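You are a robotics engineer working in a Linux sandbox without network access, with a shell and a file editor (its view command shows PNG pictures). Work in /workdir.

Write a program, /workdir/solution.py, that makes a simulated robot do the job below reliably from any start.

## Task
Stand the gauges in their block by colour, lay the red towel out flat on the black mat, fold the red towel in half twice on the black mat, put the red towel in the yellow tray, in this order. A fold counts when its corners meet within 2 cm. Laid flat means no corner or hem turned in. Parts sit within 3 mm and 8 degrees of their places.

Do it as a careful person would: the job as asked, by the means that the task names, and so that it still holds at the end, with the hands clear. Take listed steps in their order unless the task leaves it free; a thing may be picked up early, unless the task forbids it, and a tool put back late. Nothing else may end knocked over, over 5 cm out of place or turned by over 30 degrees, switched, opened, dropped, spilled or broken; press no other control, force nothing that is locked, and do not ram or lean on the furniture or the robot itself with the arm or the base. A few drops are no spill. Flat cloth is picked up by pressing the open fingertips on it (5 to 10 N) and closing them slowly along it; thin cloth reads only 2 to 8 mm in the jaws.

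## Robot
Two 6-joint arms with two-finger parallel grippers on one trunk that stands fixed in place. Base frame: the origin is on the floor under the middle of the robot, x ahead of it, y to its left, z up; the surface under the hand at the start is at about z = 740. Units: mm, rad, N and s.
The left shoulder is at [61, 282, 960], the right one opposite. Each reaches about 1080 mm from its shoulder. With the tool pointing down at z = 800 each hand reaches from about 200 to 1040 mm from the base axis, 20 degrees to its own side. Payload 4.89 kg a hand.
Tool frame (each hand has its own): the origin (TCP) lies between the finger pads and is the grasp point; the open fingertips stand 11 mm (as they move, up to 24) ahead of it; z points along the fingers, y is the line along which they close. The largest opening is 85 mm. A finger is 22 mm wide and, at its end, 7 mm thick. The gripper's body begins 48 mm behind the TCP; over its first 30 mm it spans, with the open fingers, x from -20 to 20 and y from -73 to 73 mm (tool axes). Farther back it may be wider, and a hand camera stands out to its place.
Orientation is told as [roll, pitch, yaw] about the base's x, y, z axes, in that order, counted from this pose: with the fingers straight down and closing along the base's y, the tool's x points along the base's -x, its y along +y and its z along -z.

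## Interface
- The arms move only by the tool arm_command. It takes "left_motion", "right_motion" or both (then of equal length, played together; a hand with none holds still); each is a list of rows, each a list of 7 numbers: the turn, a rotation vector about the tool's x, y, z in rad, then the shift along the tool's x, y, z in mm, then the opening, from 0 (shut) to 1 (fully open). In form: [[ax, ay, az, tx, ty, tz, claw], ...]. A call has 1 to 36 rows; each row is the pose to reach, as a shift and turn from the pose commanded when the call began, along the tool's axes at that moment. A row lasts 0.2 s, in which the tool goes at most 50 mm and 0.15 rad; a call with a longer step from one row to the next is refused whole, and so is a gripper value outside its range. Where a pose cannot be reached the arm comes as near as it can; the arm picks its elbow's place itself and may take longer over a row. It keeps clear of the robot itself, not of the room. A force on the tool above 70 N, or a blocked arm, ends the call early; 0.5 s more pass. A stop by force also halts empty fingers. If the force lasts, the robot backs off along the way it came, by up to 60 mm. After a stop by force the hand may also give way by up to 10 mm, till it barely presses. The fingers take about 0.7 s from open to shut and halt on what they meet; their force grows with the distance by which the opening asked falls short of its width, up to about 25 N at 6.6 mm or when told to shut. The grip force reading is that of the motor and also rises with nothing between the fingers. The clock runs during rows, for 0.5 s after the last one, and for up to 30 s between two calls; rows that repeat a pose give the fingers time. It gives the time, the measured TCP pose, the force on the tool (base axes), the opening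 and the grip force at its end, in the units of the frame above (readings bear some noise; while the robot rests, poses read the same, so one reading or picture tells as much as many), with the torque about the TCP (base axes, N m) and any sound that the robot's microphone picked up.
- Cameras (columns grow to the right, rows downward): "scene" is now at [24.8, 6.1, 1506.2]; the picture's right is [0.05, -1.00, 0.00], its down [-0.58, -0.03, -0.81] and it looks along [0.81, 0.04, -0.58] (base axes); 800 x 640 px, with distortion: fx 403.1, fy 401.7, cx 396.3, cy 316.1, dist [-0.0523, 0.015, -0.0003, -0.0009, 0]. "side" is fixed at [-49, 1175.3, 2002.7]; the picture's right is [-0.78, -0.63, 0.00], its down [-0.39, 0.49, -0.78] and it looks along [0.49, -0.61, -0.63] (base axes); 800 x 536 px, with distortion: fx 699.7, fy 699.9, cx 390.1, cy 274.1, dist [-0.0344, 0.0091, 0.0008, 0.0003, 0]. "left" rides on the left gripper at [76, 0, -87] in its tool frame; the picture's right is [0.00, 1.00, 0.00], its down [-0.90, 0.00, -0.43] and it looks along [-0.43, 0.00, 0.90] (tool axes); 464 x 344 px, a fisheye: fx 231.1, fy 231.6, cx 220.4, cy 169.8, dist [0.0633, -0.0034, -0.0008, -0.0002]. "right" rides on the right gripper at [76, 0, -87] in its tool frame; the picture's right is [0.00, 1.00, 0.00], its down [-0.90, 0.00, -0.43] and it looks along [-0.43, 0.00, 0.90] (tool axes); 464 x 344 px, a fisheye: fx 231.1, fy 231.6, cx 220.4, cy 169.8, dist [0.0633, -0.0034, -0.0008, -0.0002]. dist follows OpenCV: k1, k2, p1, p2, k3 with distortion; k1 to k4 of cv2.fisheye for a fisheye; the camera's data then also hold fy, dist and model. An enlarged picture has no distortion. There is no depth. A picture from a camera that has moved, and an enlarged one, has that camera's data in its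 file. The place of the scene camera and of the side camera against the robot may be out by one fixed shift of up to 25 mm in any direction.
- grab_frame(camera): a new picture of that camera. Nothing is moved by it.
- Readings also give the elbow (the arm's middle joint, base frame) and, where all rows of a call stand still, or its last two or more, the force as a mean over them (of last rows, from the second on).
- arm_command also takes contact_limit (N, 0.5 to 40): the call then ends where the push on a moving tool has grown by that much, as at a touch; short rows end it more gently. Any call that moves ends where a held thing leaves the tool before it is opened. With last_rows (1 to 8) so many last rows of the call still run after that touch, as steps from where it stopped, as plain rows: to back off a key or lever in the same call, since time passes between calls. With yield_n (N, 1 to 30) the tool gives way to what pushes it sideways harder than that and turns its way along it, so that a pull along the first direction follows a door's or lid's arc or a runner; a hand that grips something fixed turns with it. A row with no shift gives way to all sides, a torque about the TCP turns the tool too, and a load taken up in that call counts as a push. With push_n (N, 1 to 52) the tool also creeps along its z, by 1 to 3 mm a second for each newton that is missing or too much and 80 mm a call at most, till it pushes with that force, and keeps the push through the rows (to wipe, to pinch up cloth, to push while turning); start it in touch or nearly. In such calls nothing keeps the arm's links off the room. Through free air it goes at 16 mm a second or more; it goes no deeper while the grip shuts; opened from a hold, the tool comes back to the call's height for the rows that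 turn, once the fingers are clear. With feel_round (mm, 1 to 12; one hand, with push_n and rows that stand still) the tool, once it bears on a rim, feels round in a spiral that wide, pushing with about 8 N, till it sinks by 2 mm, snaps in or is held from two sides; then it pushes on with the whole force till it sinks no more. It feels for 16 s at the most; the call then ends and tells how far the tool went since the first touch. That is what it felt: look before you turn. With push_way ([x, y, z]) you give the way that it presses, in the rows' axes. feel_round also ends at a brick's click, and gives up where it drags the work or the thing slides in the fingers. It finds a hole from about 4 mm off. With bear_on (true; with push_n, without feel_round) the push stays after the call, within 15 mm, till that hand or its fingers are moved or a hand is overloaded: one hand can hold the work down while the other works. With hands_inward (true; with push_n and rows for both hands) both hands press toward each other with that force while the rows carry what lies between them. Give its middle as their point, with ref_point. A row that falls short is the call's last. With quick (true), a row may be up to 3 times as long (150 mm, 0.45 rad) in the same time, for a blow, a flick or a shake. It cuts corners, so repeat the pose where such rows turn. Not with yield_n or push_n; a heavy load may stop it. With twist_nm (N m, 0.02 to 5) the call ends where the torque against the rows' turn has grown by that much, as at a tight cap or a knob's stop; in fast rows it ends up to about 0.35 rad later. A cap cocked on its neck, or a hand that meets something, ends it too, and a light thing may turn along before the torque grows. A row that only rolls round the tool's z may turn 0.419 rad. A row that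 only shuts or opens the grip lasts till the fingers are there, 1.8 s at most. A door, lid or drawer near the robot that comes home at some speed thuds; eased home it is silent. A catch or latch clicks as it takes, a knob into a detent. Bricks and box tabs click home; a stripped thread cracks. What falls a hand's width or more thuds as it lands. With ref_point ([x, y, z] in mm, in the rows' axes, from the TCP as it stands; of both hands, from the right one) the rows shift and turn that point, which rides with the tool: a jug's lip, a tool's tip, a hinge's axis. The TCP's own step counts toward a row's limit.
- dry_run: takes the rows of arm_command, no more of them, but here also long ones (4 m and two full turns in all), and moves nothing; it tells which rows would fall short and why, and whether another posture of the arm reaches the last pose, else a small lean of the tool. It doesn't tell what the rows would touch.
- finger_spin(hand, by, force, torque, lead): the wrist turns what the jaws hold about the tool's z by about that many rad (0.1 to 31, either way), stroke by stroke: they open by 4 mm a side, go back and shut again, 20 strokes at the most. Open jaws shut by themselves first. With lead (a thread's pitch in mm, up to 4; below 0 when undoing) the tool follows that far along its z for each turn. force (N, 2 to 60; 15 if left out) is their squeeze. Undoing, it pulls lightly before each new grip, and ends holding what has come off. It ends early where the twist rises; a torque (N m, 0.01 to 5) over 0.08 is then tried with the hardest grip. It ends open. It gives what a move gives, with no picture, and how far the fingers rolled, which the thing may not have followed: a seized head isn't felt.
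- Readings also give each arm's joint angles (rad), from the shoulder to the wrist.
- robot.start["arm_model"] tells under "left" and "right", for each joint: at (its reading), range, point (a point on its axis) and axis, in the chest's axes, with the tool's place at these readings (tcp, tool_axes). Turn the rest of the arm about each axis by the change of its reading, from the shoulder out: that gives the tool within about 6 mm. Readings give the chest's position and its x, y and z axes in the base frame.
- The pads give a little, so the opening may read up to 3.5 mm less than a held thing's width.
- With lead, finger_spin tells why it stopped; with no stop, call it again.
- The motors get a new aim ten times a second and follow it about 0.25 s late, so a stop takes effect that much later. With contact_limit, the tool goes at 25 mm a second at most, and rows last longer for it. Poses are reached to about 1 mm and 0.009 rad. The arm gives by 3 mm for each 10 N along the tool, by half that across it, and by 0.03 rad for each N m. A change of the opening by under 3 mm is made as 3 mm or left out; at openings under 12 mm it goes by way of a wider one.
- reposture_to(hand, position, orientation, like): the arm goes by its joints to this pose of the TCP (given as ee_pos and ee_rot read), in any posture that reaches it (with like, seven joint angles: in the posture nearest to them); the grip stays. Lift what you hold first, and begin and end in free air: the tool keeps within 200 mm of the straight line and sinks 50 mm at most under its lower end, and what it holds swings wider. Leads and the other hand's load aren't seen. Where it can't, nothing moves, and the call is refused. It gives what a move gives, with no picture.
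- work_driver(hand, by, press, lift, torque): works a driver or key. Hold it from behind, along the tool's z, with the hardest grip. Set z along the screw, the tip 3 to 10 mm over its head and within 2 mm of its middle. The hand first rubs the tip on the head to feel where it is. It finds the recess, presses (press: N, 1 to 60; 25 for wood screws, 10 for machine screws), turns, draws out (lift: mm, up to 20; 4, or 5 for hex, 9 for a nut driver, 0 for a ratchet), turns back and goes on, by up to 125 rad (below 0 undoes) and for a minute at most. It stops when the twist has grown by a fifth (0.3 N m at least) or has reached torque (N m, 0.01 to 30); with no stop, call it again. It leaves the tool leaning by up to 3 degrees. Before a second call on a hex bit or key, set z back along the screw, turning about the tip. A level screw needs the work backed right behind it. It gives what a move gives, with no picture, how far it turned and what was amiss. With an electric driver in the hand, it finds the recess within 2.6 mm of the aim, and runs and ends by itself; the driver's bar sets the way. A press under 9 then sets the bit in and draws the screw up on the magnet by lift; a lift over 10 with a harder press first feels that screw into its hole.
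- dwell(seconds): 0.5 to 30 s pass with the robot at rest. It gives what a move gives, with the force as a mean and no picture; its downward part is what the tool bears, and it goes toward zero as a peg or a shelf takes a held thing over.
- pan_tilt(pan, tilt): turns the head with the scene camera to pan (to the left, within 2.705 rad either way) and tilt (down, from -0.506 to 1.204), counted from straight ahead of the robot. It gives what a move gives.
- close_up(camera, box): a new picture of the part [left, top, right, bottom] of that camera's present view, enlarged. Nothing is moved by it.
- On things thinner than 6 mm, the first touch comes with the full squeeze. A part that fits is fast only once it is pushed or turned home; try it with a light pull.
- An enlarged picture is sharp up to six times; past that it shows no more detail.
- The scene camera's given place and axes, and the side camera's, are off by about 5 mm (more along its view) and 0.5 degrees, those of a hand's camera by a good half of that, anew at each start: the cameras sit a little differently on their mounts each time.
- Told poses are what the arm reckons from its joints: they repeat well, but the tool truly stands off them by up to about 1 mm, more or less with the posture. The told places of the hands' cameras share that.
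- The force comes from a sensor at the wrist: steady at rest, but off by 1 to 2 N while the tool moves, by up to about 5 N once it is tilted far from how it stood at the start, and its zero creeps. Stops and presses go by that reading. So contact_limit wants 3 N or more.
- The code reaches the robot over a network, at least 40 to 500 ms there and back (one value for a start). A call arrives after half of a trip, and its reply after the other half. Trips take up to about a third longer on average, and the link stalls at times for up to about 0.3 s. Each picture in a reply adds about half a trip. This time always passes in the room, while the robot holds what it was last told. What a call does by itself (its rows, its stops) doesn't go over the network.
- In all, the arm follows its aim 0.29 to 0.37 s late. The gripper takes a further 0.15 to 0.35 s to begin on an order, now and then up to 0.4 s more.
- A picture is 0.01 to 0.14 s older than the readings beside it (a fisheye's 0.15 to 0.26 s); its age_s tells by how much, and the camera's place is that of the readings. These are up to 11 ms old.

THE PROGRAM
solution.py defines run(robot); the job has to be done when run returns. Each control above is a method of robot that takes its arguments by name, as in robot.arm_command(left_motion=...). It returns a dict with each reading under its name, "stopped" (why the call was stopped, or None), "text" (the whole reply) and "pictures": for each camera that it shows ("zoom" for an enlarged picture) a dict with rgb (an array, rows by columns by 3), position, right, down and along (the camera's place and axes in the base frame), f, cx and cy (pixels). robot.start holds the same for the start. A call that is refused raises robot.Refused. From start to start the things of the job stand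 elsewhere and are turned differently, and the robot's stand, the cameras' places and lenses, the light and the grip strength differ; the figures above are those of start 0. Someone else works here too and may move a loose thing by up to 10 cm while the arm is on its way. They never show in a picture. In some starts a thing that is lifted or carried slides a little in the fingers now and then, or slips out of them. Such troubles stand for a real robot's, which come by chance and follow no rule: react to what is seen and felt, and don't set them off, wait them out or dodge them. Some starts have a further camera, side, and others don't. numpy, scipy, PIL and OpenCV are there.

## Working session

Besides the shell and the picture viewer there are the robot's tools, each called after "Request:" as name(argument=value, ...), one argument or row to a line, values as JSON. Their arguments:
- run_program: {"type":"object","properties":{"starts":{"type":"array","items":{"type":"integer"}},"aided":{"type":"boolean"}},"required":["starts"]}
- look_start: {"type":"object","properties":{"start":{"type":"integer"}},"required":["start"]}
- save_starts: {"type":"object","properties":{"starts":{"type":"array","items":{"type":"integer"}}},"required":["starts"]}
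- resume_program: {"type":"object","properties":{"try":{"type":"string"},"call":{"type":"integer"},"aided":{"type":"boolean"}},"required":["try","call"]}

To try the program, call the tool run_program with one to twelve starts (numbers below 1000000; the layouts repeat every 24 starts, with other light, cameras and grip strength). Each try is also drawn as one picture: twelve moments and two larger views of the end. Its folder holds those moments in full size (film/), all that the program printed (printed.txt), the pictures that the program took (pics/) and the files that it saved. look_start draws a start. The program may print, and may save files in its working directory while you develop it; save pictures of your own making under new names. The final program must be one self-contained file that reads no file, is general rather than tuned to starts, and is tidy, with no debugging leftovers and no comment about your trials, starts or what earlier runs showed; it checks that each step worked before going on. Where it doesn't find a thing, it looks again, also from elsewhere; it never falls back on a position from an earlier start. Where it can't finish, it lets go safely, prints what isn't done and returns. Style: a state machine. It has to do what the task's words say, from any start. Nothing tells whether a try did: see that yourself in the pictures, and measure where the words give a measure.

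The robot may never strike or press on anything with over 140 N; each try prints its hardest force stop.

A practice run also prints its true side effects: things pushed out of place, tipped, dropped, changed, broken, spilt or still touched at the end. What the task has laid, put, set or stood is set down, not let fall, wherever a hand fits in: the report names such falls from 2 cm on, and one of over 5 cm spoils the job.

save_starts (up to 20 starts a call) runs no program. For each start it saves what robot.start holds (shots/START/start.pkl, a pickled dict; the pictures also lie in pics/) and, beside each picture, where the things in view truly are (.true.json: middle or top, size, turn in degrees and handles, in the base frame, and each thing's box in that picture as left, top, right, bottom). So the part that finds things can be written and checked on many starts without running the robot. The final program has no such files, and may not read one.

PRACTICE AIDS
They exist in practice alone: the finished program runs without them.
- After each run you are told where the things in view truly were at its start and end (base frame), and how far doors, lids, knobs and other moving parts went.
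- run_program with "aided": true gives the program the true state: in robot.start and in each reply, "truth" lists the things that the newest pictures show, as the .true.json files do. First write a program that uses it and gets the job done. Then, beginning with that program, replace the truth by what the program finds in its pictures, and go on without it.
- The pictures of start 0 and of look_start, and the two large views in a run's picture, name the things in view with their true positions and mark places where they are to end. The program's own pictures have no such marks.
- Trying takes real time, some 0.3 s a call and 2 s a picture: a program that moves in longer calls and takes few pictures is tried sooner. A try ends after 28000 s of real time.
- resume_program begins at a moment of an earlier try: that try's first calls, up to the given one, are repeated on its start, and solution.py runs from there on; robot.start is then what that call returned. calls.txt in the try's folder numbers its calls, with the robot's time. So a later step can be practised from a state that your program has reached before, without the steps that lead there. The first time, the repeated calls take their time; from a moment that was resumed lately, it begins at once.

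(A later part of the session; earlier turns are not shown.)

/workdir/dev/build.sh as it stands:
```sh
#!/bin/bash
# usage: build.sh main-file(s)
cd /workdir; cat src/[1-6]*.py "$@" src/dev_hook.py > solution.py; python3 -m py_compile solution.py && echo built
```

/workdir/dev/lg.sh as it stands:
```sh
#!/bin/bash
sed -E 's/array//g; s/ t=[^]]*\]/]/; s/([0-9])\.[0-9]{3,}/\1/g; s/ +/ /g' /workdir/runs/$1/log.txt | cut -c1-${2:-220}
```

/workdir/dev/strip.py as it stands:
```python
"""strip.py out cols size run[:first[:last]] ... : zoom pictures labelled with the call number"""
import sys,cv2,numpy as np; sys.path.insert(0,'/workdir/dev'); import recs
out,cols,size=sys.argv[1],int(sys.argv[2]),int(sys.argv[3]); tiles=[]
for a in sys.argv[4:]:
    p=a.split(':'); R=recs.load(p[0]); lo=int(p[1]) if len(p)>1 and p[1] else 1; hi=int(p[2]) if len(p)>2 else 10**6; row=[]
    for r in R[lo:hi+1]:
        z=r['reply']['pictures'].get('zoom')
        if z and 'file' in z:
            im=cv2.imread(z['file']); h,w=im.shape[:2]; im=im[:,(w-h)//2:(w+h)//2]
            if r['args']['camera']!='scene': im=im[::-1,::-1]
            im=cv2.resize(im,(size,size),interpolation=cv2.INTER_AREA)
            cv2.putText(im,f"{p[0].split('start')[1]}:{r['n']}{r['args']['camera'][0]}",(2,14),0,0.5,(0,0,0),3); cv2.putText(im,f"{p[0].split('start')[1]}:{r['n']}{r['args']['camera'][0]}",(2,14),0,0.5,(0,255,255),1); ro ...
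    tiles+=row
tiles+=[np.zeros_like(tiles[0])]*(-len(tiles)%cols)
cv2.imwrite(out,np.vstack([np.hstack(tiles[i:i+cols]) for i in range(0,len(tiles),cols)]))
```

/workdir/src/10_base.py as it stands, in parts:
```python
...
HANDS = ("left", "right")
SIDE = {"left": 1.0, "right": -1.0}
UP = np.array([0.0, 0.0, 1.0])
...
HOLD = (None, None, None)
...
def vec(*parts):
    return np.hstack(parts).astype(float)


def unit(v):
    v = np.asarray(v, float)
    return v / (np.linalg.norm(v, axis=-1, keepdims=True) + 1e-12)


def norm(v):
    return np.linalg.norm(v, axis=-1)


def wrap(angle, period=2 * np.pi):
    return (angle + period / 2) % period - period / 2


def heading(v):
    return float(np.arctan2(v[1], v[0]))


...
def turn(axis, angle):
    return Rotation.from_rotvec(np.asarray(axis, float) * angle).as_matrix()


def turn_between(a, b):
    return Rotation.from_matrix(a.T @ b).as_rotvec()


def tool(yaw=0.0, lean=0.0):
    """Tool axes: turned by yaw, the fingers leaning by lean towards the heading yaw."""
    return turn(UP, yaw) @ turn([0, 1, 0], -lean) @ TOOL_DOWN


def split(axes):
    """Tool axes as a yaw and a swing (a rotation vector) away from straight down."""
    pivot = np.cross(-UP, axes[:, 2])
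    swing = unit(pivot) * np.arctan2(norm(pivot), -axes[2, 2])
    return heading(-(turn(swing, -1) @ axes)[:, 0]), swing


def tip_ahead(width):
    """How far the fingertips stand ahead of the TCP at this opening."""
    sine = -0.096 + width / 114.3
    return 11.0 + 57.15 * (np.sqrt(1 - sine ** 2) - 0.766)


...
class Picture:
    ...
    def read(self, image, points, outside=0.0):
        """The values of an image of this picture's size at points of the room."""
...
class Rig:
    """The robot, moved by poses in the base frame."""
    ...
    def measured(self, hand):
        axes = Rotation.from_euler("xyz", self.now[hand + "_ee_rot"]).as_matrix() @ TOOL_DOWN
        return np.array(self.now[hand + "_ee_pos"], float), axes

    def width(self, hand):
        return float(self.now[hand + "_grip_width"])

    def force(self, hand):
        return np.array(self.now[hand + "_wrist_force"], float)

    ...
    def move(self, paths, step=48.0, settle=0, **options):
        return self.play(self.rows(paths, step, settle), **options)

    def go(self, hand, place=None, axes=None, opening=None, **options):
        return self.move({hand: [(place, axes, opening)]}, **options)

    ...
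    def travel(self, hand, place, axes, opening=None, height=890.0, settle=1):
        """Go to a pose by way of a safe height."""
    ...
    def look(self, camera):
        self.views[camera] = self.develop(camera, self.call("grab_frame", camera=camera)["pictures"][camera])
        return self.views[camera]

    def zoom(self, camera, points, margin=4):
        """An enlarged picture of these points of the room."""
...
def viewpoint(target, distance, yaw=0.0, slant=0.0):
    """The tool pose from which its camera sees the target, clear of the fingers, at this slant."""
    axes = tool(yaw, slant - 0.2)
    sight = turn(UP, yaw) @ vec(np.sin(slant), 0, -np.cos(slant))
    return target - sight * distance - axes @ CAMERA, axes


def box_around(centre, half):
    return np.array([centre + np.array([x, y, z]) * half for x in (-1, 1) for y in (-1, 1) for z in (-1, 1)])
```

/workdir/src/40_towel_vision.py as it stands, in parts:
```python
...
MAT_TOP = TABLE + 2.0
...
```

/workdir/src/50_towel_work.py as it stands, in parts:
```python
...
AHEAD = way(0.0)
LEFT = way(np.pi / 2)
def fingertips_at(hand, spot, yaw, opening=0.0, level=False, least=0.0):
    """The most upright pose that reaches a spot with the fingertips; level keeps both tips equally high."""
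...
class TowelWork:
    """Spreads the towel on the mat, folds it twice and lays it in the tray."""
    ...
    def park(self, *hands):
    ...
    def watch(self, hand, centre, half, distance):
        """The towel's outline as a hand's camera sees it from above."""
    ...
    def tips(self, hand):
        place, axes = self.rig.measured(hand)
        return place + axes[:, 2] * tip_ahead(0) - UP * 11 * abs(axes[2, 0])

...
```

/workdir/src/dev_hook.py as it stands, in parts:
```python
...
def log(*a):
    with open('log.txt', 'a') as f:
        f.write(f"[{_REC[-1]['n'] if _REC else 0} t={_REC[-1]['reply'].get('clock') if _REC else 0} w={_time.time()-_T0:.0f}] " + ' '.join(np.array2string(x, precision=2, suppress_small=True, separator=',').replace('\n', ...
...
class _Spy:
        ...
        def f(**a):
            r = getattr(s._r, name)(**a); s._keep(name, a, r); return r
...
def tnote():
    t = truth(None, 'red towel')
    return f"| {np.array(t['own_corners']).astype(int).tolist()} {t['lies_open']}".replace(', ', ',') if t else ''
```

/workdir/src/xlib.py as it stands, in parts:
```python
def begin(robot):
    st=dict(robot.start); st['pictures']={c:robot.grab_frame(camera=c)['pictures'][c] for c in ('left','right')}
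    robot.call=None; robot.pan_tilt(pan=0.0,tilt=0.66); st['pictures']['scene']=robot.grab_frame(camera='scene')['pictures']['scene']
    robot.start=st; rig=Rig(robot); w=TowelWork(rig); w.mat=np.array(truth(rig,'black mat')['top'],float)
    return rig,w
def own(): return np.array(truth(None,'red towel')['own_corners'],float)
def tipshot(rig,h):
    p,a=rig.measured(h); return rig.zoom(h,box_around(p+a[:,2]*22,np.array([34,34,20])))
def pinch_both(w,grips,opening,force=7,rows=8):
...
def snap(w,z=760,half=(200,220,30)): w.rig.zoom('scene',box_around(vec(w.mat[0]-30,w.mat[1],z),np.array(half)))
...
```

View /workdir/dev/v.png

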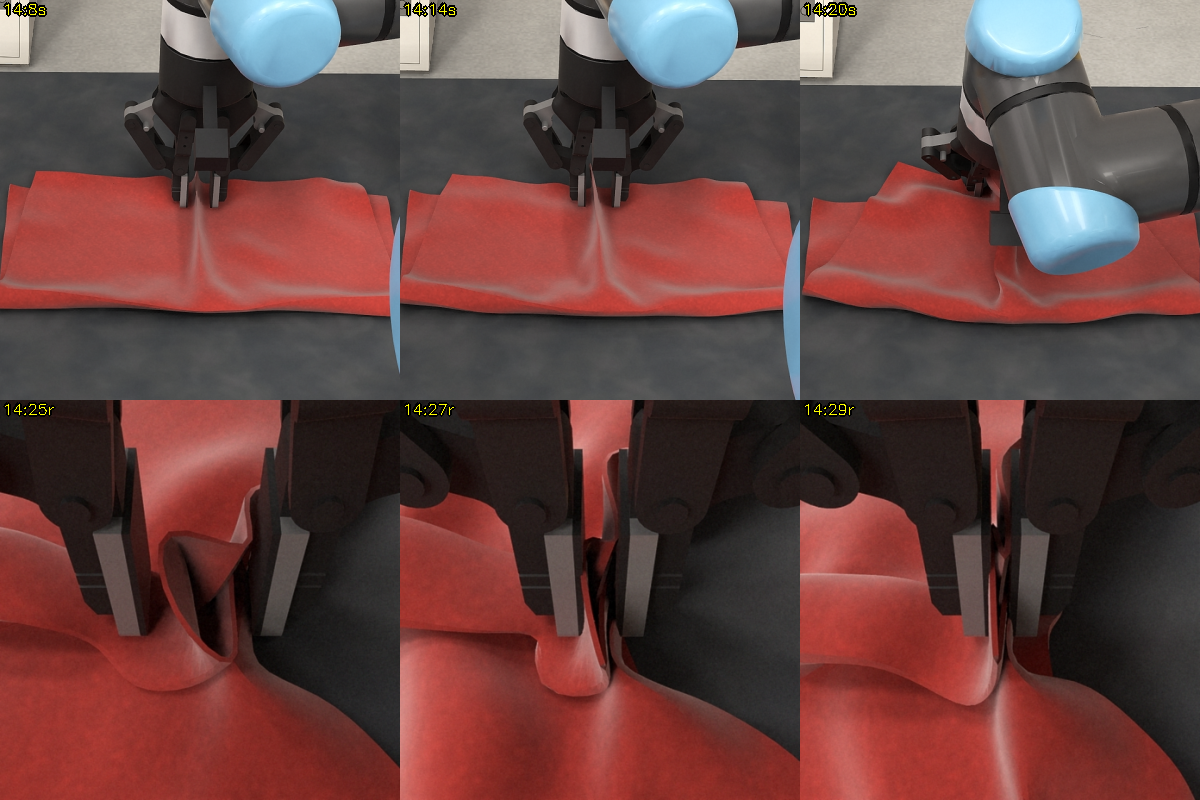

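```bash
cd /workdir
cat >> src/xlib.py <<'E'
def scoop(w,h,edge,out,op=42.,tilt=0.11,pref=None,shots=False,gap=5):
    rig=w.rig; pref=-SIDE[h]*np.pi/2 if pref is None else pref
    yaw=pref+wrap(heading(out)+np.pi/2-pref,np.pi); w.yaw[h]=yaw
    ax=turn(np.cross(UP,out),tilt)@tool(yaw); side=np.sign(ax[:,1]@out)
    outer=vec((edge+out*gap)[:2],MAT_TOP); p=outer-ax[:,2]*tip_ahead(op)-ax[:,1]*side*op/2
    rig.travel(h,p+UP*3,ax,op,height=860,settle=2); p=rig.aim[h][0]
    r=rig.move({h:[HOLD]*8+[(p-out*(op/2)*(1-s),None,op*s) for s in vec(np.linspace(1,0,13)[1:],0,0,0)]},push_n=7); rig.aim[h]=(rig.measured(h)[0],ax)
    if shots: tipshot(rig,h)
    rig.go(h,rig.aim[h][0]+UP*10,step=10,settle=2); log('scooped',rig.width(h),r['stopped'],tnote())
def shift_all(w,hands,course,step=25,settle=2):
    rig=w.rig; base={h:rig.aim[h][0].copy() for h in hands}
    r=rig.move({h:[(base[h]+vec(*d),None,None) for d in course] for h in hands},step,settle)
    log('moved',[(norm(rig.measured(h)[0]-base[h]-course[-1]).round(),rig.width(h)) for h in hands],r['stopped'],tnote())
E
cat > src/x13.py <<'E'
def run(robot):
    rig,w=begin(robot); w.park(*HANDS)
    C=own(); a=C[np.argsort(C[:,1])]; r,l=a[:2].mean(0),a[2:].mean(0); hem=unit(vec((l-r)[:2],0)); m=vec(((l+r)/2)[:2],MAT_TOP); out=np.cross(hem,UP)
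    scoop(w,'right',m,out,shots=True)
    h='left'; op=50.; ax=tool(heading(out),0.5); edge=m-out*(163-10)+UP*3
    p=edge-ax[:,2]*tip_ahead(op)-ax[:,0]*11*np.sign(-ax[2,0])
    rig.travel(h,p+UP*4,ax,op,height=860,settle=2); log('there',rig.measured(h)[0]-p)
    rig.move({h:[(None,None,op*s) for s in vec([1]*8,np.linspace(1,0,9)[1:],0,0,0)]},push_n=7,push_way=(ax.T@-UP).tolist()); rig.aim[h]=(rig.measured(h)[0],ax)
    rig.go(h,rig.aim[h][0]+UP*10,step=10,settle=2); log('pinched',rig.width(h),tnote()); rig.look('side') if 'side' in robot.start['pictures'] else 0
    snap(w,780,(120,200,40))
    shift_all(w,HANDS,[(0,0,60)]); snap(w,780,(120,200,40))
    shift_all(w,HANDS,[(0,0,112)]); snap(w,850,(120,150,120))
    shift_all(w,HANDS,[(0,90,0),(0,80,-40),(0,20,-100),(0,-45,-148),(0,-80,-162)]); snap(w,760,(120,150,40))
    rig.move({h:[(None,None,70.)] for h in HANDS},settle=6); shift_all(w,HANDS,[(0,0,80)]); w.park(*HANDS); snap(w,750,(120,120,10)); log('fold2',tnote())
    w.watch('left',vec((m-out*82)[:2],MAT_TOP),np.array([110,110]),300)
E
dev/build.sh src/xlib.py src/x13.py
```

```text
built
```

Request:
resume_program(
  try="014_start14",
  call=100,
  aided=true,
)

```text
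start 14: the program ran to its end; ended at 341 s after 24 calls; force stops 0; side effects: none; picture: runs/016_start14/film.png
truly, at the start (base frame, mm): red pin gauge middle [717.0, 318.0, 750.0], turned -177.0 degrees; orange pin gauge middle [807.0, 220.0, 774.0], turned -90.0 degrees; yellow pin gauge middle [670.0, 206.0, 770.0], turned -164.0 degrees; green pin gauge middle [848.0, 299.0, 770.0], turned -2.0 degrees; blue pin gauge middle [670.0, 351.0, 770.0], turned -129.0 degrees; black pin gauge middle [847.0, 239.0, 770.0], turned 3.0 degrees; red towel middle [739.0, -459.0, 759.0], its own corners [[736.0, -489.0, 741.0], [766.0, -545.0, 762.0], [738.0, -514.0, 766.0], [676.0, -359.0, 741.0]], 24% lying open; black mat top [850.0, -70.0, 742.0], turned -90.0 degrees; towel tray top [1039.0, -463.0, 744.0], turned -86.0 degrees
truly, at the end (base frame, mm): red pin gauge middle [717.0, 318.0, 750.0], turned -177.0 degrees; orange pin gauge middle [807.0, 220.0, 774.0], turned -90.0 degrees; yellow pin gauge middle [670.0, 206.0, 770.0], turned -164.0 degrees; green pin gauge middle [848.0, 299.0, 770.0], turned -2.0 degrees; blue pin gauge middle [670.0, 351.0, 770.0], turned -129.0 degrees; black pin gauge middle [847.0, 239.0, 770.0], turned 3.0 degrees; red towel middle [765.0, -68.0, 764.0], its own corners [[783.0, -4.0, 743.0], [791.0, -10.0, 745.0], [736.0, -78.0, 743.0], [772.0, -47.0, 747.0]], 20% lying open; black mat top [850.0, -70.0, 742.0], turned -90.0 degrees; towel tray top [1039.0, -463.0, 744.0], turned -86.0 degrees; grey drip stand middle [780.0, 270.0, 752.0], turned -90.0 degrees
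```

```bash
cd /workdir; dev/lg.sh 016_start14; python3 dev/strip.py dev/v.png 4 380 016_start14
```

```text
[8] scooped 0.00 None | [[895,74,750],[892,84,751],[888,-231,743],[889,-222,744]] 0.47
[9] there [-0.02,-0.35, 4.25]
[11] pinched 1.70 | [[887,75,750],[885,85,752],[878,-232,743],[873,-223,745]] 0.47
[13] moved [(np.float64(1.0), 1.7), (np.float64(0.0), 0.0)] None | [[869,60,751],[872,80,752],[866,-226,743],[862,-216,745]] 0.42
[15] moved [(np.float64(1.0), 1.7), (np.float64(8.0), 0.0)] None | [[782,-41,745],[788,-11,751],[766,-137,743],[774,-107,746]] 0.15
[17] moved [(np.float64(0.0), 1.7), (np.float64(0.0), 0.0)] None | [[782,-3,743],[789,-12,750],[736,-78,743],[772,-47,746]] 0.19
[20] moved [(np.float64(1.0), 70.3), (np.float64(0.0), 70.0)] None | [[783,-4,743],[791,-10,745],[736,-78,743],[772,-47,747]] 0.2
[22] fold2 | [[783,-4,743],[791,-10,745],[736,-78,743],[772,-47,747]] 0.2
[24] outline 0.23 [([721.0, 10.0], 4.4, [30, 40]), ([878.0, -70.0], 1.4, [70, 130]), ([672.0, -28.0], 3.1, [90, 50]), ([750.0, -173.0], 4.1, [60, 60]), ([843.0, -21.0], 5.0, [80, 60]), ([779.0, 9.0], 7.1, [20, 80])] | [[
```

View /workdir/dev/v.png

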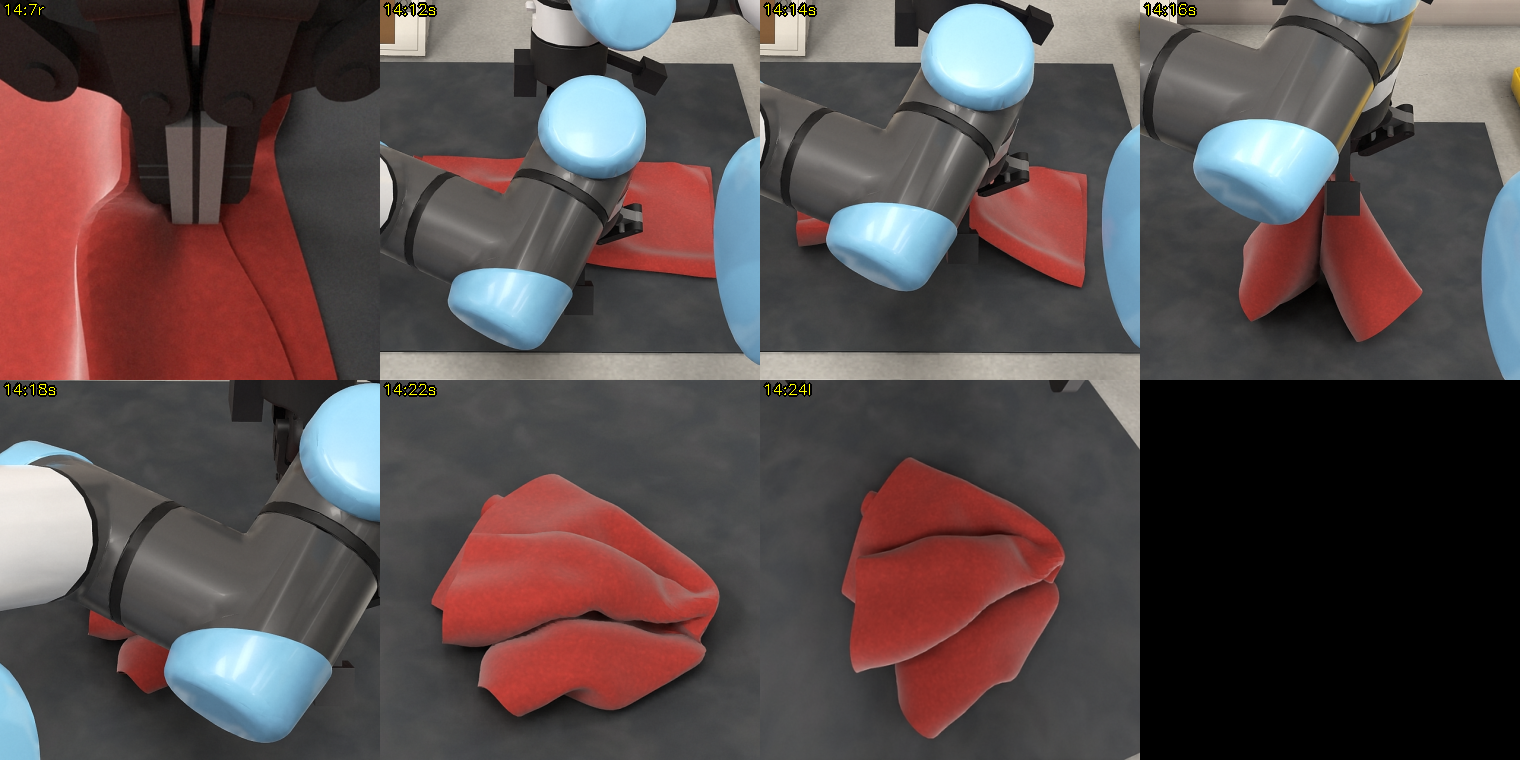

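```bash
cd /workdir
cat > src/x14.py <<'E'
def run(robot):
    rig,w=begin(robot); w.park(*HANDS); h='right'
    def slide(a,b,force,n=3):
        p,ax=fingertips_at(h,a,0.0); rig.travel(h,p+UP*4,ax,0.,height=800,settle=2); f0=rig.force(h)
        rig.move({h:[HOLD]*9},push_n=force,bear_on=True); rig.aim[h]=(rig.measured(h)[0],ax)
        for k in range(n):
            rig.go(h,rig.aim[h][0]+(b-a)/n,step=4,push_n=force,bear_on=True); rig.aim[h]=(rig.measured(h)[0],ax); f=rig.force(h)-f0
            log('slide',w.tips(h).round(),f,float(norm(f[:2])/f[2]),tnote())
        rig.go(h,rig.aim[h][0]+UP*40,step=15)
    slide(vec(950,-100,742),vec(950,-130,742),12,1)
    slide(vec(850,-100,745),vec(850,-118,745),12,2)
    slide(vec(735,-225,745),vec(735,-345,745),12,4)
    w.park(h); rig.zoom('scene',box_around(vec(800,-170,750),np.array([150,220,10])))
    C=own(); c=(C[2]+C[3])/2; c[2]=743
    e=unit(vec((C[2]+C[3]-C[0]-C[1])[:2],0)); s=np.cross(UP,e)
    pinch_both(w,{h:(c-e*16-s*110,s)},50); tipshot(rig,h)
    rig.zoom('scene',box_around(vec(800,-170,750),np.array([150,220,10])))
E
dev/build.sh src/xlib.py src/x14.py
```

```text
built
```

Request:
resume_program(
  try="014_start14",
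  call=100,
  aided=true,
)

```text
start 14: the program ran to its end; ended at 348 s after 27 calls; force stops 0; side effects: shop towel is still touched; picture: runs/017_start14/film.png
truly, at the start (base frame, mm): red pin gauge middle [717.0, 318.0, 750.0], turned -177.0 degrees; orange pin gauge middle [807.0, 220.0, 774.0], turned -90.0 degrees; yellow pin gauge middle [670.0, 206.0, 770.0], turned -164.0 degrees; green pin gauge middle [848.0, 299.0, 770.0], turned -2.0 degrees; blue pin gauge middle [670.0, 351.0, 770.0], turned -129.0 degrees; black pin gauge middle [847.0, 239.0, 770.0], turned 3.0 degrees; red towel middle [739.0, -459.0, 759.0], its own corners [[736.0, -489.0, 741.0], [766.0, -545.0, 762.0], [738.0, -514.0, 766.0], [676.0, -359.0, 741.0]], 24% lying open; black mat top [850.0, -70.0, 742.0], turned -90.0 degrees; towel tray top [1039.0, -463.0, 744.0], turned -86.0 degrees
truly, at the end (base frame, mm): red pin gauge middle [717.0, 318.0, 750.0], turned -177.0 degrees; orange pin gauge middle [807.0, 220.0, 774.0], turned -90.0 degrees; yellow pin gauge middle [670.0, 206.0, 770.0], turned -164.0 degrees; green pin gauge middle [848.0, 299.0, 770.0], turned -2.0 degrees; blue pin gauge middle [670.0, 351.0, 770.0], turned -129.0 degrees; black pin gauge middle [847.0, 239.0, 770.0], turned 3.0 degrees; red towel middle [804.0, -120.0, 746.0], its own corners [[883.0, 29.0, 750.0], [859.0, 55.0, 752.0], [887.0, -266.0, 743.0], [866.0, -276.0, 743.0]], 49% lying open; black mat top [850.0, -70.0, 742.0], turned -90.0 degrees; towel tray top [1039.0, -463.0, 744.0], turned -86.0 degrees; grey drip stand middle [780.0, 270.0, 752.0], turned -90.0 degrees; yellow tray middle [1039.0, -463.0, 755.0], turned -86.0 degrees
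```

```bash
cd /workdir; dev/lg.sh 017_start14; python3 dev/strip.py dev/v.png 3 380 017_start14
```

```text
[7] slide [ 951.,-123., 742.] [-1.2,11.8,14.4] 0.82 | [[891,89,752],[892,89,750],[887,-235,743],[892,-231,743]] 0.5
[11] slide [ 851.,-106., 744.] [-0.6, 5.5,11.7] 0.47 | [[897,82,751],[892,90,750],[887,-235,743],[891,-232,743]] 0.5
[12] slide [ 851.,-115., 743.] [-0.2, 6.1,12. ] 0.51 | [[908,69,750],[892,89,751],[887,-235,743],[885,-240,743]] 0.5
[16] slide [ 736.,-251., 743.] [ 0. , 9. ,11.9] 0.76 | [[901,59,750],[882,82,752],[887,-240,743],[883,-243,743]] 0.51
[17] slide [ 736.,-281., 743.] [ 0. , 8.7,11.7] 0.74 | [[883,38,750],[863,60,752],[887,-261,743],[881,-264,743]] 0.51
[18] slide [ 735.,-310., 740.] [-1.7,10.2,13.1] 0.79 | [[880,33,750],[860,56,752],[887,-266,743],[881,-270,743]] 0.51
[19] slide [ 735.,-341., 740.] [ 0. , 8.5,10.5] 0.81 | [[880,33,750],[860,56,752],[887,-266,743],[881,-270,743]] 0.51
[24] closed [(2.0, ([-2.5, 0.3, 8.1]), ([ 774, -256 , 744]))] None
[25] pinched [2.0] | [[883,29,750],[859,55,752],[887,-266,743],[866,-276,743]] 0.49
```

View /workdir/dev/v.png

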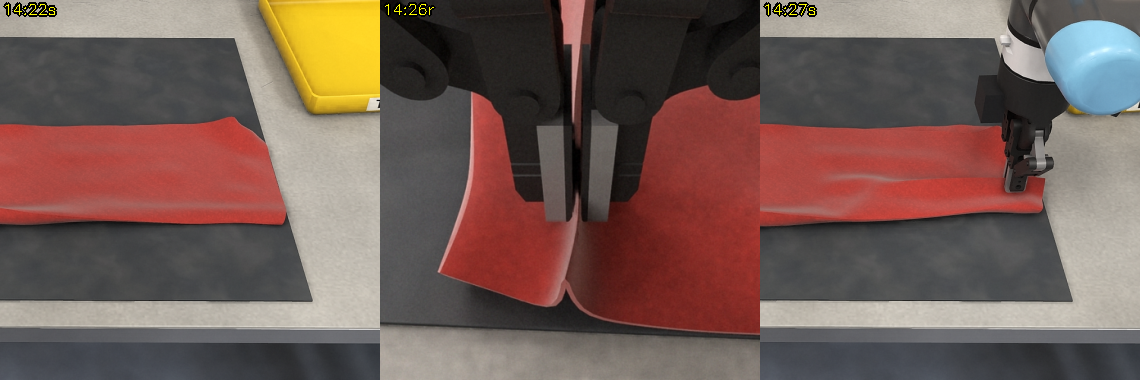

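```bash
cd /workdir
python3 - <<'E'
s=open('src/xlib.py').read()
s=s.replace("shots=False,gap=5)","shots=False,gap=5,force=7)").replace("""    r=rig.move({h:[HOLD]*8+[(p-out*(op/2)*(1-s),None,op*s) for s in vec(np.linspace(1,0,13)[1:],0,0,0)]},push_n=7); rig.aim[h]=(rig.measured(h)[0],ax)
""","""    rig.move({h:[HOLD]*8},push_n=force,bear_on=True); rig.aim[h]=(rig.measured(h)[0],ax); p=rig.aim[h][0]; log('pressed',p[2]+ax[2,2]*tip_ahead(op),rig.force(h),np.array(rig.now[h+'_moment']))
    r=rig.move({h:[(p-out*(op/2)*(1-s),None,op*s) for s in vec(np.linspace(1,0.6,7)[1:],.6)]},push_n=force,bear_on=True); rig.aim[h]=(rig.measured(h)[0],ax); p=rig.aim[h][0]
    if shots: tipshot(rig,h)
    r=rig.move({h:[(p-out*(op/2)*(.6-s),None,op*s) for s in vec(np.linspace(.6,0,9)[1:],0,0,0)]},push_n=force); rig.aim[h]=(rig.measured(h)[0],ax)
""").replace("""    if shots: tipshot(rig,h)
    rig.go(h,rig.aim[h][0]+UP*10,step=10,settle=2); log('scooped',rig.width(h),r['stopped'],tnote())""","""    rig.go(h,rig.aim[h][0]+UP*12,step=10,settle=2); log('scooped',rig.width(h),r['stopped'],tnote())
    if shots: tipshot(rig,h)""")
open('src/xlib.py','w').write(s)
E
cat > src/x15.py <<'E'
def run(robot):
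    rig,w=begin(robot); w.park(*HANDS)
    C=own(); a=C[np.argsort(C[:,1])]; r,l=a[:2].mean(0),a[2:].mean(0); hem=unit(vec((l-r)[:2],0)); m=vec(((l+r)/2)[:2],MAT_TOP); out=np.cross(hem,UP)
    scoop(w,'right',m,out,op=54.,tilt=0.045,shots=True,gap=8,force=14)
    if rig.width('right')<2.5: return
    h='left'; op=50.; ax=tool(heading(out),0.6); edge=m-out*(163-10)+UP*3
    p=edge-ax[:,2]*tip_ahead(op)-ax[:,0]*11*np.sign(-ax[2,0])
    rig.travel(h,p+UP*4,ax,op,height=860,settle=2); log('there',rig.measured(h)[0]-p)
    rig.move({h:[(None,None,op*s) for s in vec([1]*8,np.linspace(1,0,9)[1:],0,0,0)]},push_n=7,push_way=(ax.T@-UP).tolist()); rig.aim[h]=(rig.measured(h)[0],ax)
    rig.go(h,rig.aim[h][0]+UP*10,step=10,settle=2); log('pinched',rig.width(h),tnote())
    shift_all(w,HANDS,[(0,0,172)]); snap(w,850,(120,150,120))
    shift_all(w,HANDS,[(0,90,0),(0,80,-40),(0,20,-100),(0,-45,-148),(0,-80,-162)])
    rig.move({h:[(None,None,70.)] for h in HANDS},settle=6); shift_all(w,HANDS,[(0,0,80)]); w.park(*HANDS); snap(w,750,(120,120,10)); log('fold2',tnote())
    w.watch('left',vec((m-out*82)[:2],MAT_TOP),np.array([110,110]),300)
E
cat > src/x16.py <<'E'
def run(robot):
    rig,w=begin(robot); w.park(*HANDS)
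    C=own(); a=C[np.argsort(C[:,1])]; r,l=a[:2].mean(0),a[2:].mean(0); hem=unit(vec((l-r)[:2],0)); m=vec(((l+r)/2)[:2],MAT_TOP); out=np.cross(hem,UP)
    h='left'; op=64.; ax=tool(heading(out),0.0); edge=m-out*(163-16)+UP*3
    p=edge-ax[:,2]*tip_ahead(op)
    rig.travel(h,p+UP*4,ax,op,height=860,settle=2)
    rig.move({h:[(None,None,op*s) for s in vec([1]*8,np.linspace(1,0,11)[1:],0,0,0)]},push_n=7); rig.aim[h]=(rig.measured(h)[0],ax)
    rig.go(h,rig.aim[h][0]+UP*10,step=10,settle=2); log('pinched',rig.width(h),tnote())
    c=vec(780,m[1],820)
    rig.travel('right',*viewpoint(c,330,1.75,0.85),85.,settle=2); rig.zoom('right',box_around(c,np.array([110,60,90])))
    for dz in (90,45,45):
        shift_all(w,['left'],[(0,0,dz)]); rig.zoom('right',box_around(c,np.array([110,60,90])))
    rig.go('left',None,tool(np.pi/2+heading(out)),settle=3); log('turned',tnote()); w.park('right'); snap(w,850,(100,130,120))
    rig.go('left',None,tool(2.4+heading(out)),settle=3); snap(w,850,(100,130,120))
E
dev/build.sh src/xlib.py src/x15.py
```

```text
built
```

Request:
resume_program(
  try="014_start14",
  call=100,
  aided=true,
)

```text
start 14: the program ran to its end; ended at 339 s after 23 calls; force stops 0; side effects: none; picture: runs/018_start14/film.png
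truly, at the start (base frame, mm): red pin gauge middle [717.0, 318.0, 750.0], turned -177.0 degrees; orange pin gauge middle [807.0, 220.0, 774.0], turned -90.0 degrees; yellow pin gauge middle [670.0, 206.0, 770.0], turned -164.0 degrees; green pin gauge middle [848.0, 299.0, 770.0], turned -2.0 degrees; blue pin gauge middle [670.0, 351.0, 770.0], turned -129.0 degrees; black pin gauge middle [847.0, 239.0, 770.0], turned 3.0 degrees; red towel middle [739.0, -459.0, 759.0], its own corners [[736.0, -489.0, 741.0], [766.0, -545.0, 762.0], [738.0, -514.0, 766.0], [676.0, -359.0, 741.0]], 24% lying open; black mat top [850.0, -70.0, 742.0], turned -90.0 degrees; towel tray top [1039.0, -463.0, 744.0], turned -86.0 degrees
truly, at the end (base frame, mm): red pin gauge middle [717.0, 318.0, 750.0], turned -177.0 degrees; orange pin gauge middle [807.0, 220.0, 774.0], turned -90.0 degrees; yellow pin gauge middle [670.0, 206.0, 770.0], turned -164.0 degrees; green pin gauge middle [848.0, 299.0, 770.0], turned -2.0 degrees; blue pin gauge middle [670.0, 351.0, 770.0], turned -129.0 degrees; black pin gauge middle [847.0, 239.0, 770.0], turned 3.0 degrees; red towel middle [839.0, -74.0, 757.0], its own corners [[883.0, -15.0, 747.0], [889.0, 77.0, 755.0], [887.0, -229.0, 743.0], [908.0, -72.0, 752.0]], 26% lying open; black mat top [850.0, -70.0, 742.0], turned -90.0 degrees; towel tray top [1039.0, -463.0, 744.0], turned -86.0 degrees; grey drip stand middle [780.0, 270.0, 752.0], turned -90.0 degrees
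```

```bash
cd /workdir; dev/build.sh src/xlib.py src/x16.py
```

```text
built
```

Request:
resume_program(
  try="014_start14",
  call=100,
  aided=true,
)

```text
start 14: the program ran to its end; ended at 329 s after 20 calls; force stops 0; side effects: shop towel is still touched; picture: runs/019_start14/film.png
truly, at the start (base frame, mm): red pin gauge middle [717.0, 318.0, 750.0], turned -177.0 degrees; orange pin gauge middle [807.0, 220.0, 774.0], turned -90.0 degrees; yellow pin gauge middle [670.0, 206.0, 770.0], turned -164.0 degrees; green pin gauge middle [848.0, 299.0, 770.0], turned -2.0 degrees; blue pin gauge middle [670.0, 351.0, 770.0], turned -129.0 degrees; black pin gauge middle [847.0, 239.0, 770.0], turned 3.0 degrees; red towel middle [739.0, -459.0, 759.0], its own corners [[736.0, -489.0, 741.0], [766.0, -545.0, 762.0], [738.0, -514.0, 766.0], [676.0, -359.0, 741.0]], 24% lying open; black mat top [850.0, -70.0, 742.0], turned -90.0 degrees; towel tray top [1039.0, -463.0, 744.0], turned -86.0 degrees
truly, at the end (base frame, mm): red pin gauge middle [717.0, 318.0, 750.0], turned -177.0 degrees; orange pin gauge middle [807.0, 220.0, 774.0], turned -90.0 degrees; yellow pin gauge middle [670.0, 206.0, 770.0], turned -164.0 degrees; green pin gauge middle [848.0, 299.0, 770.0], turned -2.0 degrees; blue pin gauge middle [670.0, 351.0, 770.0], turned -129.0 degrees; black pin gauge middle [847.0, 239.0, 770.0], turned 3.0 degrees; red towel middle [738.0, -60.0, 832.0], its own corners [[713.0, -29.0, 743.0], [739.0, -32.0, 743.0], [763.0, -88.0, 743.0], [763.0, -93.0, 758.0]], 13% lying open; black mat top [850.0, -70.0, 742.0], turned -90.0 degrees; towel tray top [1039.0, -463.0, 744.0], turned -86.0 degrees; grey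 drip stand middle [780.0, 270.0, 752.0], turned -90.0 degrees
```

```bash
cd /workdir; dev/lg.sh 018_start14; dev/lg.sh 019_start14; python3 dev/strip.py dev/v.png 4 380 018_start14 019_start14
```

```text
[6] pressed 742.45 [-1.9,-1.6,14.9] [ 0.04,-0.04,-0.13]
[10] scooped 11.50 None | [[896,75,750],[893,79,749],[888,-226,743],[893,-223,743]] 0.45
[12] there [-0.36, 4.73,93.11]
[14] pinched 0.00 | [[896,75,750],[893,79,749],[888,-226,743],[893,-223,743]] 0.45
[15] moved [(np.float64(0.0), 0.0), (np.float64(0.0), 11.5)] None | [[872,-87,809],[891,77,752],[888,-229,743],[915,-88,818]] 0.31
[17] moved [(np.float64(1.0), 0.0), (np.float64(1.0), 11.5)] None | [[881,-10,748],[890,78,753],[887,-228,743],[909,-70,754]] 0.24
[19] moved [(np.float64(1.0), 70.8), (np.float64(1.0), 70.3)] None | [[883,-15,747],[889,77,755],[887,-229,743],[908,-72,752]] 0.26
[21] fold2 | [[883,-15,747],[889,77,755],[887,-229,743],[908,-72,752]] 0.26
[23] outline 0.25 [([886.0, -221.0], 6.3, [110, 30]), ([890.0, 68.0], 0.4, [60, 70]), ([913.0, -14.0], 4.6, [30, 60]), ([912.0, -75.0], 7.9, [20, 70]), ([828.0, 70.0], 2.2, [130, 60]), ([765.0, -43.0], 3.9, [70, 130])] |
[7] pinched 5.30 | [[880,83,750],[882,89,752],[872,-232,743],[870,-225,745]] 0.47
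[10] moved [(np.float64(0.0), 5.3)] None | [[855,60,750],[857,66,752],[836,-208,743],[835,-196,745]] 0.36
[12] moved [(np.float64(0.0), 5.3)] None | [[825,23,748],[827,30,752],[806,-167,743],[804,-153,745]] 0.24
[14] moved [(np.float64(0.0), 5.3)] None | [[806,-26,745],[805,-15,746],[766,-98,743],[761,-83,747]] 0.12
[16] turned | [[750,-9,743],[768,-24,743],[758,-91,743],[742,-95,757]] 0.13
```

View /workdir/dev/v.png

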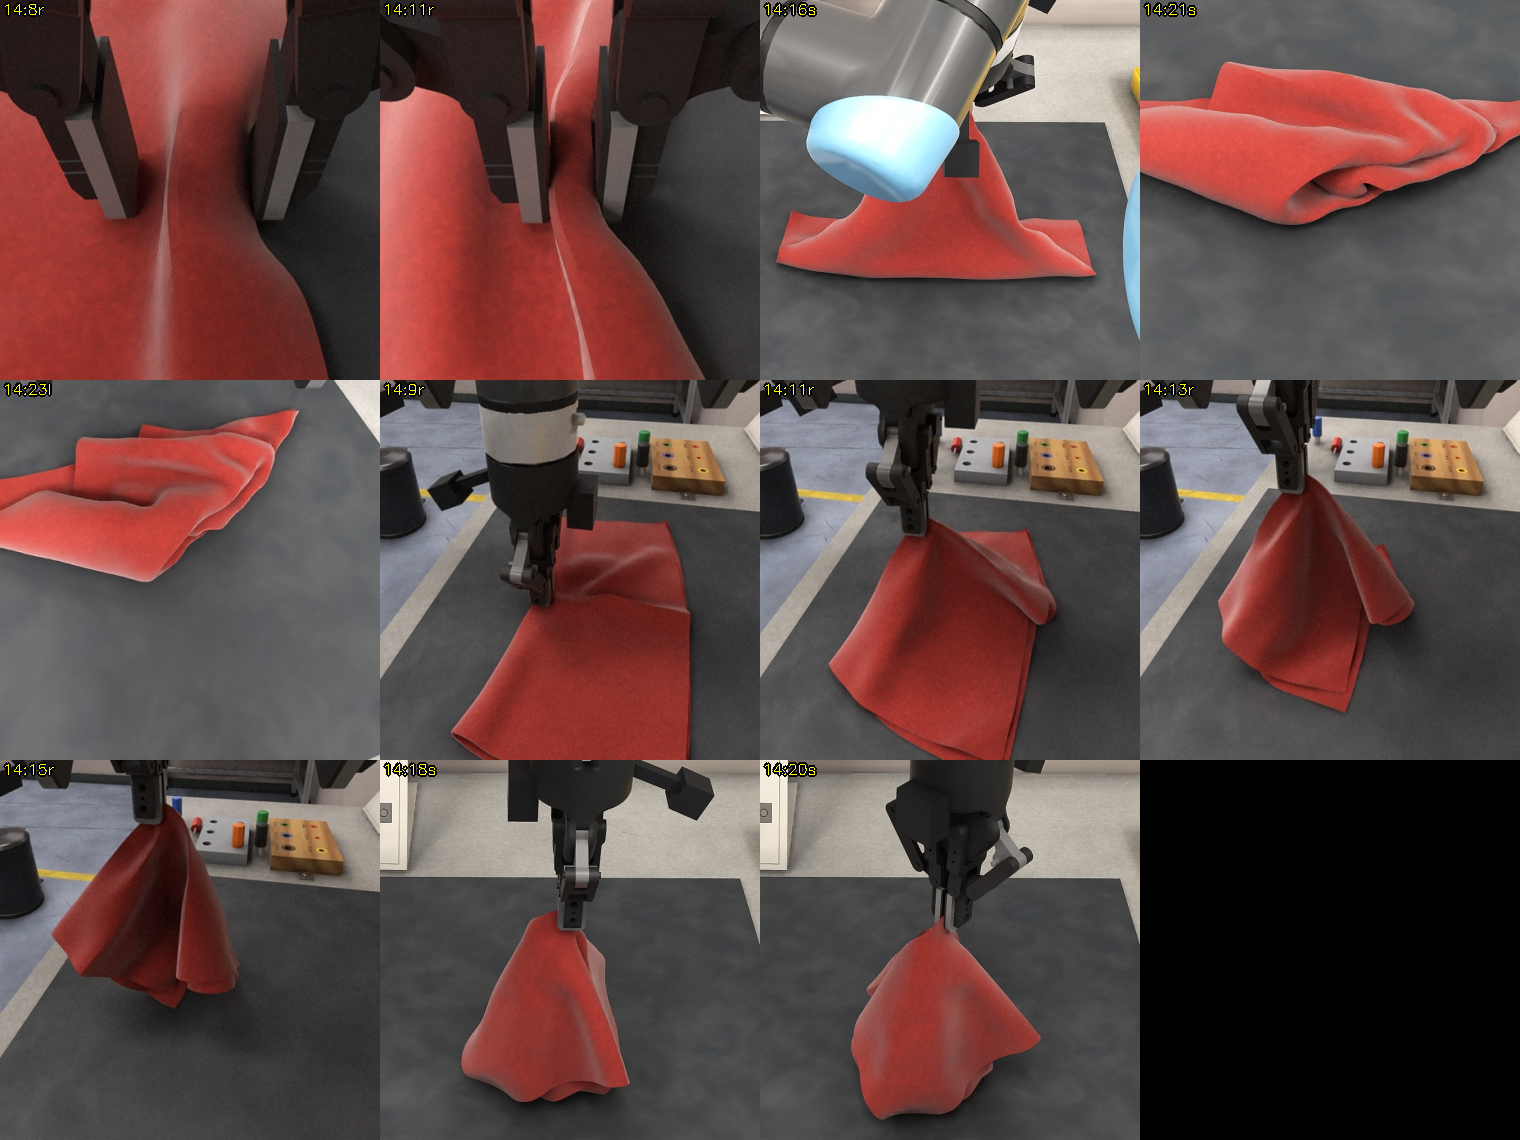

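```bash
cd /workdir
cat > src/x17.py <<'E'
def tipose(spot,yaw,lean):
    ax=tool(yaw,lean); return spot-ax[:,2]*24,ax
def dry(rig,paths):
    m={}
    for h,ps in paths.items():
        p0,a0=rig.aim[h]; m[h+'_motion']=[vec(turn_between(a0,a),a0.T@(p-p0),0.5).tolist() for p,a in ps]
    t=rig.robot.dry_run(**m)['text']; return ' '.join(l for l in t.split('\n') if not l.startswith(('clock','left_','right_','chest','head','truth')))[:170]
def run(robot):
    rig=Rig(robot); w=TowelWork(rig); w.mat=vec(850,30,742)
    def trial(name,poses):
        rig.move({h:[(p-a[:,2]*100+UP*(60)+vec(*( (0,SIDE[h]*60,0))),a,42.)] for h,(p,a) in poses.items()})
        log(name,[norm(rig.measured(h)[0]-(p-a[:,2]*100+UP*60+vec(0,SIDE[h]*60,0))).round() for h,(p,a) in poses.items()])
    for y in (-70,130):
      for opt in ('II','I','Ib'):
        first=True
        for lean in (0.6,0.45,0.3):
            res=[]
            for d in (135,110,85):
                c=vec(810,y,800)
                if opt=='II': poses={h:tipose(c+LEFT*SIDE[h]*d/2,-SIDE[h]*np.pi/2,lean) for h in HANDS}
                else:
                    far='right' if (y<30)==(opt=='I') else 'left'; near='left' if far=='right' else 'right'; c=vec(760,y,800)
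                    poses={near:tipose(c-AHEAD*d/2,0.,lean+0.15),far:tipose(c+AHEAD*d/2,SIDE[near]*3.1,0.0)}
                if first: w.park(*HANDS); trial((y,opt),poses); first=False
                res.append((d,dry(rig,{h:[(p-a[:,2]*100,a),(p-a[:,2]*50,a),(p,a)] for h,(p,a) in poses.items()})))
            log(y,opt,lean,res)
E
dev/build.sh src/x17.py
```

```text
built
```

Request:
run_program(
  starts=[14],
)

```text
start 14: the program ran to its end; ended at 81 s after 66 calls; force stops 0; side effects: none; picture: runs/020_start14/film.png
truly, at the start (base frame, mm): red pin gauge middle [717.0, 318.0, 750.0], turned -177.0 degrees; orange pin gauge middle [807.0, 220.0, 774.0], turned -90.0 degrees; yellow pin gauge middle [670.0, 206.0, 770.0], turned -164.0 degrees; green pin gauge middle [848.0, 299.0, 770.0], turned -2.0 degrees; blue pin gauge middle [670.0, 351.0, 770.0], turned -129.0 degrees; black pin gauge middle [847.0, 239.0, 770.0], turned 3.0 degrees; red towel middle [739.0, -459.0, 759.0], its own corners [[736.0, -489.0, 741.0], [766.0, -545.0, 762.0], [738.0, -514.0, 766.0], [676.0, -359.0, 741.0]], 24% lying open; black mat top [850.0, -70.0, 742.0], turned -90.0 degrees; towel tray top [1039.0, -463.0, 744.0], turned -86.0 degrees
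truly, at the end (base frame, mm): red pin gauge middle [717.0, 318.0, 750.0], turned -177.0 degrees; orange pin gauge middle [807.0, 220.0, 774.0], turned -90.0 degrees; yellow pin gauge middle [670.0, 206.0, 770.0], turned -164.0 degrees; green pin gauge middle [848.0, 299.0, 770.0], turned -2.0 degrees; blue pin gauge middle [670.0, 351.0, 770.0], turned -129.0 degrees; black pin gauge middle [847.0, 239.0, 770.0], turned 3.0 degrees; red towel middle [739.0, -459.0, 759.0], its own corners [[736.0, -489.0, 741.0], [766.0, -545.0, 762.0], [738.0, -514.0, 766.0], [676.0, -359.0, 741.0]], 24% lying open; black mat top [850.0, -70.0, 742.0], turned -90.0 degrees; towel tray top [1039.0, -463.0, 744.0], turned -86.0 degrees; grey drip stand middle [780.0, 270.0, 752.0], turned -90.0 degrees
```

```bash
cd /workdir; dev/lg.sh 020_start14 420
```

```text
[2] (-70, 'II') [np.float64(1.0), np.float64(0.0)]
[5] -70 II 0.60 [(135, 'every row is in reach'), (110, 'every row is in reach'), (85, 'every row is in reach')]
[8] -70 II 0.45 [(135, 'every row is in reach'), (110, 'every row is in reach'), (85, 'every row is in reach')]
[11] -70 II 0.30 [(135, 'every row is in reach'), (110, 'every row is in reach'), (85, 'every row is in reach')]
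[13] (-70, 'I') [np.float64(0.0), np.float64(1.0)]
[16] -70 I 0.60 [(135, 'every row is in reach'), (110, 'every row is in reach'), (85, 'every row is in reach')]
[19] -70 I 0.45 [(135, 'every row is in reach'), (110, 'every row is in reach'), (85, 'every row is in reach')]
[22] -70 I 0.30 [(135, 'every row is in reach'), (110, 'every row is in reach'), (85, 'every row is in reach')]
[24] (-70, 'Ib') [np.float64(1.0), np.float64(4.0)]
[27] -70 Ib 0.60 [(135, 'left hand would fall short: row 1 (row 1: joint 3 at its end (1 is at the shoulder); short by 33.0 mm and 0.0 rad; another posture of the arm reaches the last pose)'), (110, 'every row is in reach'), (85, 'every row is in reach')]
[30] -70 Ib 0.45 [(135, 'left hand would fall short: row 1 (row 1: joint 3 at its end (1 is at the shoulder); short by 33.0 mm and 0.0 rad; another posture of the arm reaches the last pose)'), (110, 'every row is in reach'), (85, 'every row is in reach')]
[33] -70 Ib 0.30 [(135, 'left hand would fall short: row 1 (row 1: joint 3 at its end (1 is at the shoulder); short by 33.0 mm and 0.0 rad; another posture of the arm reaches the last pose)'), (110, 'every row is in reach'), (85, 'every row is in reach')]
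[35] (130, 'II') [np.float64(1.0), np.float64(1.0)]
[38] 130 II 0.60 [(135, 'every row is in reach'), (110, 'every row is in reach'), (85, 'every row is in reach')]
[41] 130 II 0.45 [(135, 'every row is in reach'), (110, 'every row is in reach'), (85, 'every row is in reach')]
[44] 130 II 0.30 [(135, 'every row is in reach'), (110, 'every row is in reach'), (85, 'every row is in reach')]
[46] (130, 'I') [np.float64(1.0), np.float64(1.0)]
[49] 130 I 0.60 [(135, 'every row is in reach'), (110, 'every row is in reach'), (85, 'every row is in reach')]
[52] 130 I 0.45 [(135, 'every row is in reach'), (110, 'every row is in reach'), (85, 'every row is in reach')]
[55] 130 I 0.30 [(135, 'every row is in reach'), (110, 'every row is in reach'), (85, 'every row is in reach')]
[57] (130, 'Ib') [np.float64(1.0), np.float64(35.0)]
[60] 130 Ib 0.60 [(135, 'right hand would fall short: row 1, 2, 3 (row 1: joint 3 at its end (1 is at the shoulder); short by 82.0 mm and 0.0 rad; no clear posture reaches the last pose from here'), (110, 'right hand would fall short: row 1, 2, 3 (row 1: joint 3 at its end (1 is at the shoulder); short by 75.0 mm and 0.0 rad; no clear posture reaches the last pose from here'), (85, 'right hand would fall short: row 1
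[63] 130 Ib 0.45 [(135, 'right hand would fall short: row 1, 2, 3 (row 1: joint 3 at its end (1 is at the shoulder); short by 82.0 mm and 0.0 rad; no clear posture reaches the last pose from here'), (110, 'right hand would fall short: row 1, 2, 3 (row 1: joint 3 at its end (1 is at the shoulder); short by 75.0 mm and 0.0 rad; no clear posture reaches the last pose from here'), (85, 'right hand would fall short: row 1
[66] 130 Ib 0.30 [(135, 'right hand would fall short: row 1, 2, 3 (row 1: joint 3 at its end (1 is at the shoulder); short by 82.0 mm and 0.0 rad; no clear posture reaches the last pose from here'), (110, 'right hand would fall short: row 1, 2, 3 (row 1: joint 3 at its end (1 is at the shoulder); short by 75.0 mm and 0.0 rad; no clear posture reaches the last pose from here'), (85, 'right hand would fall short: row 1
```

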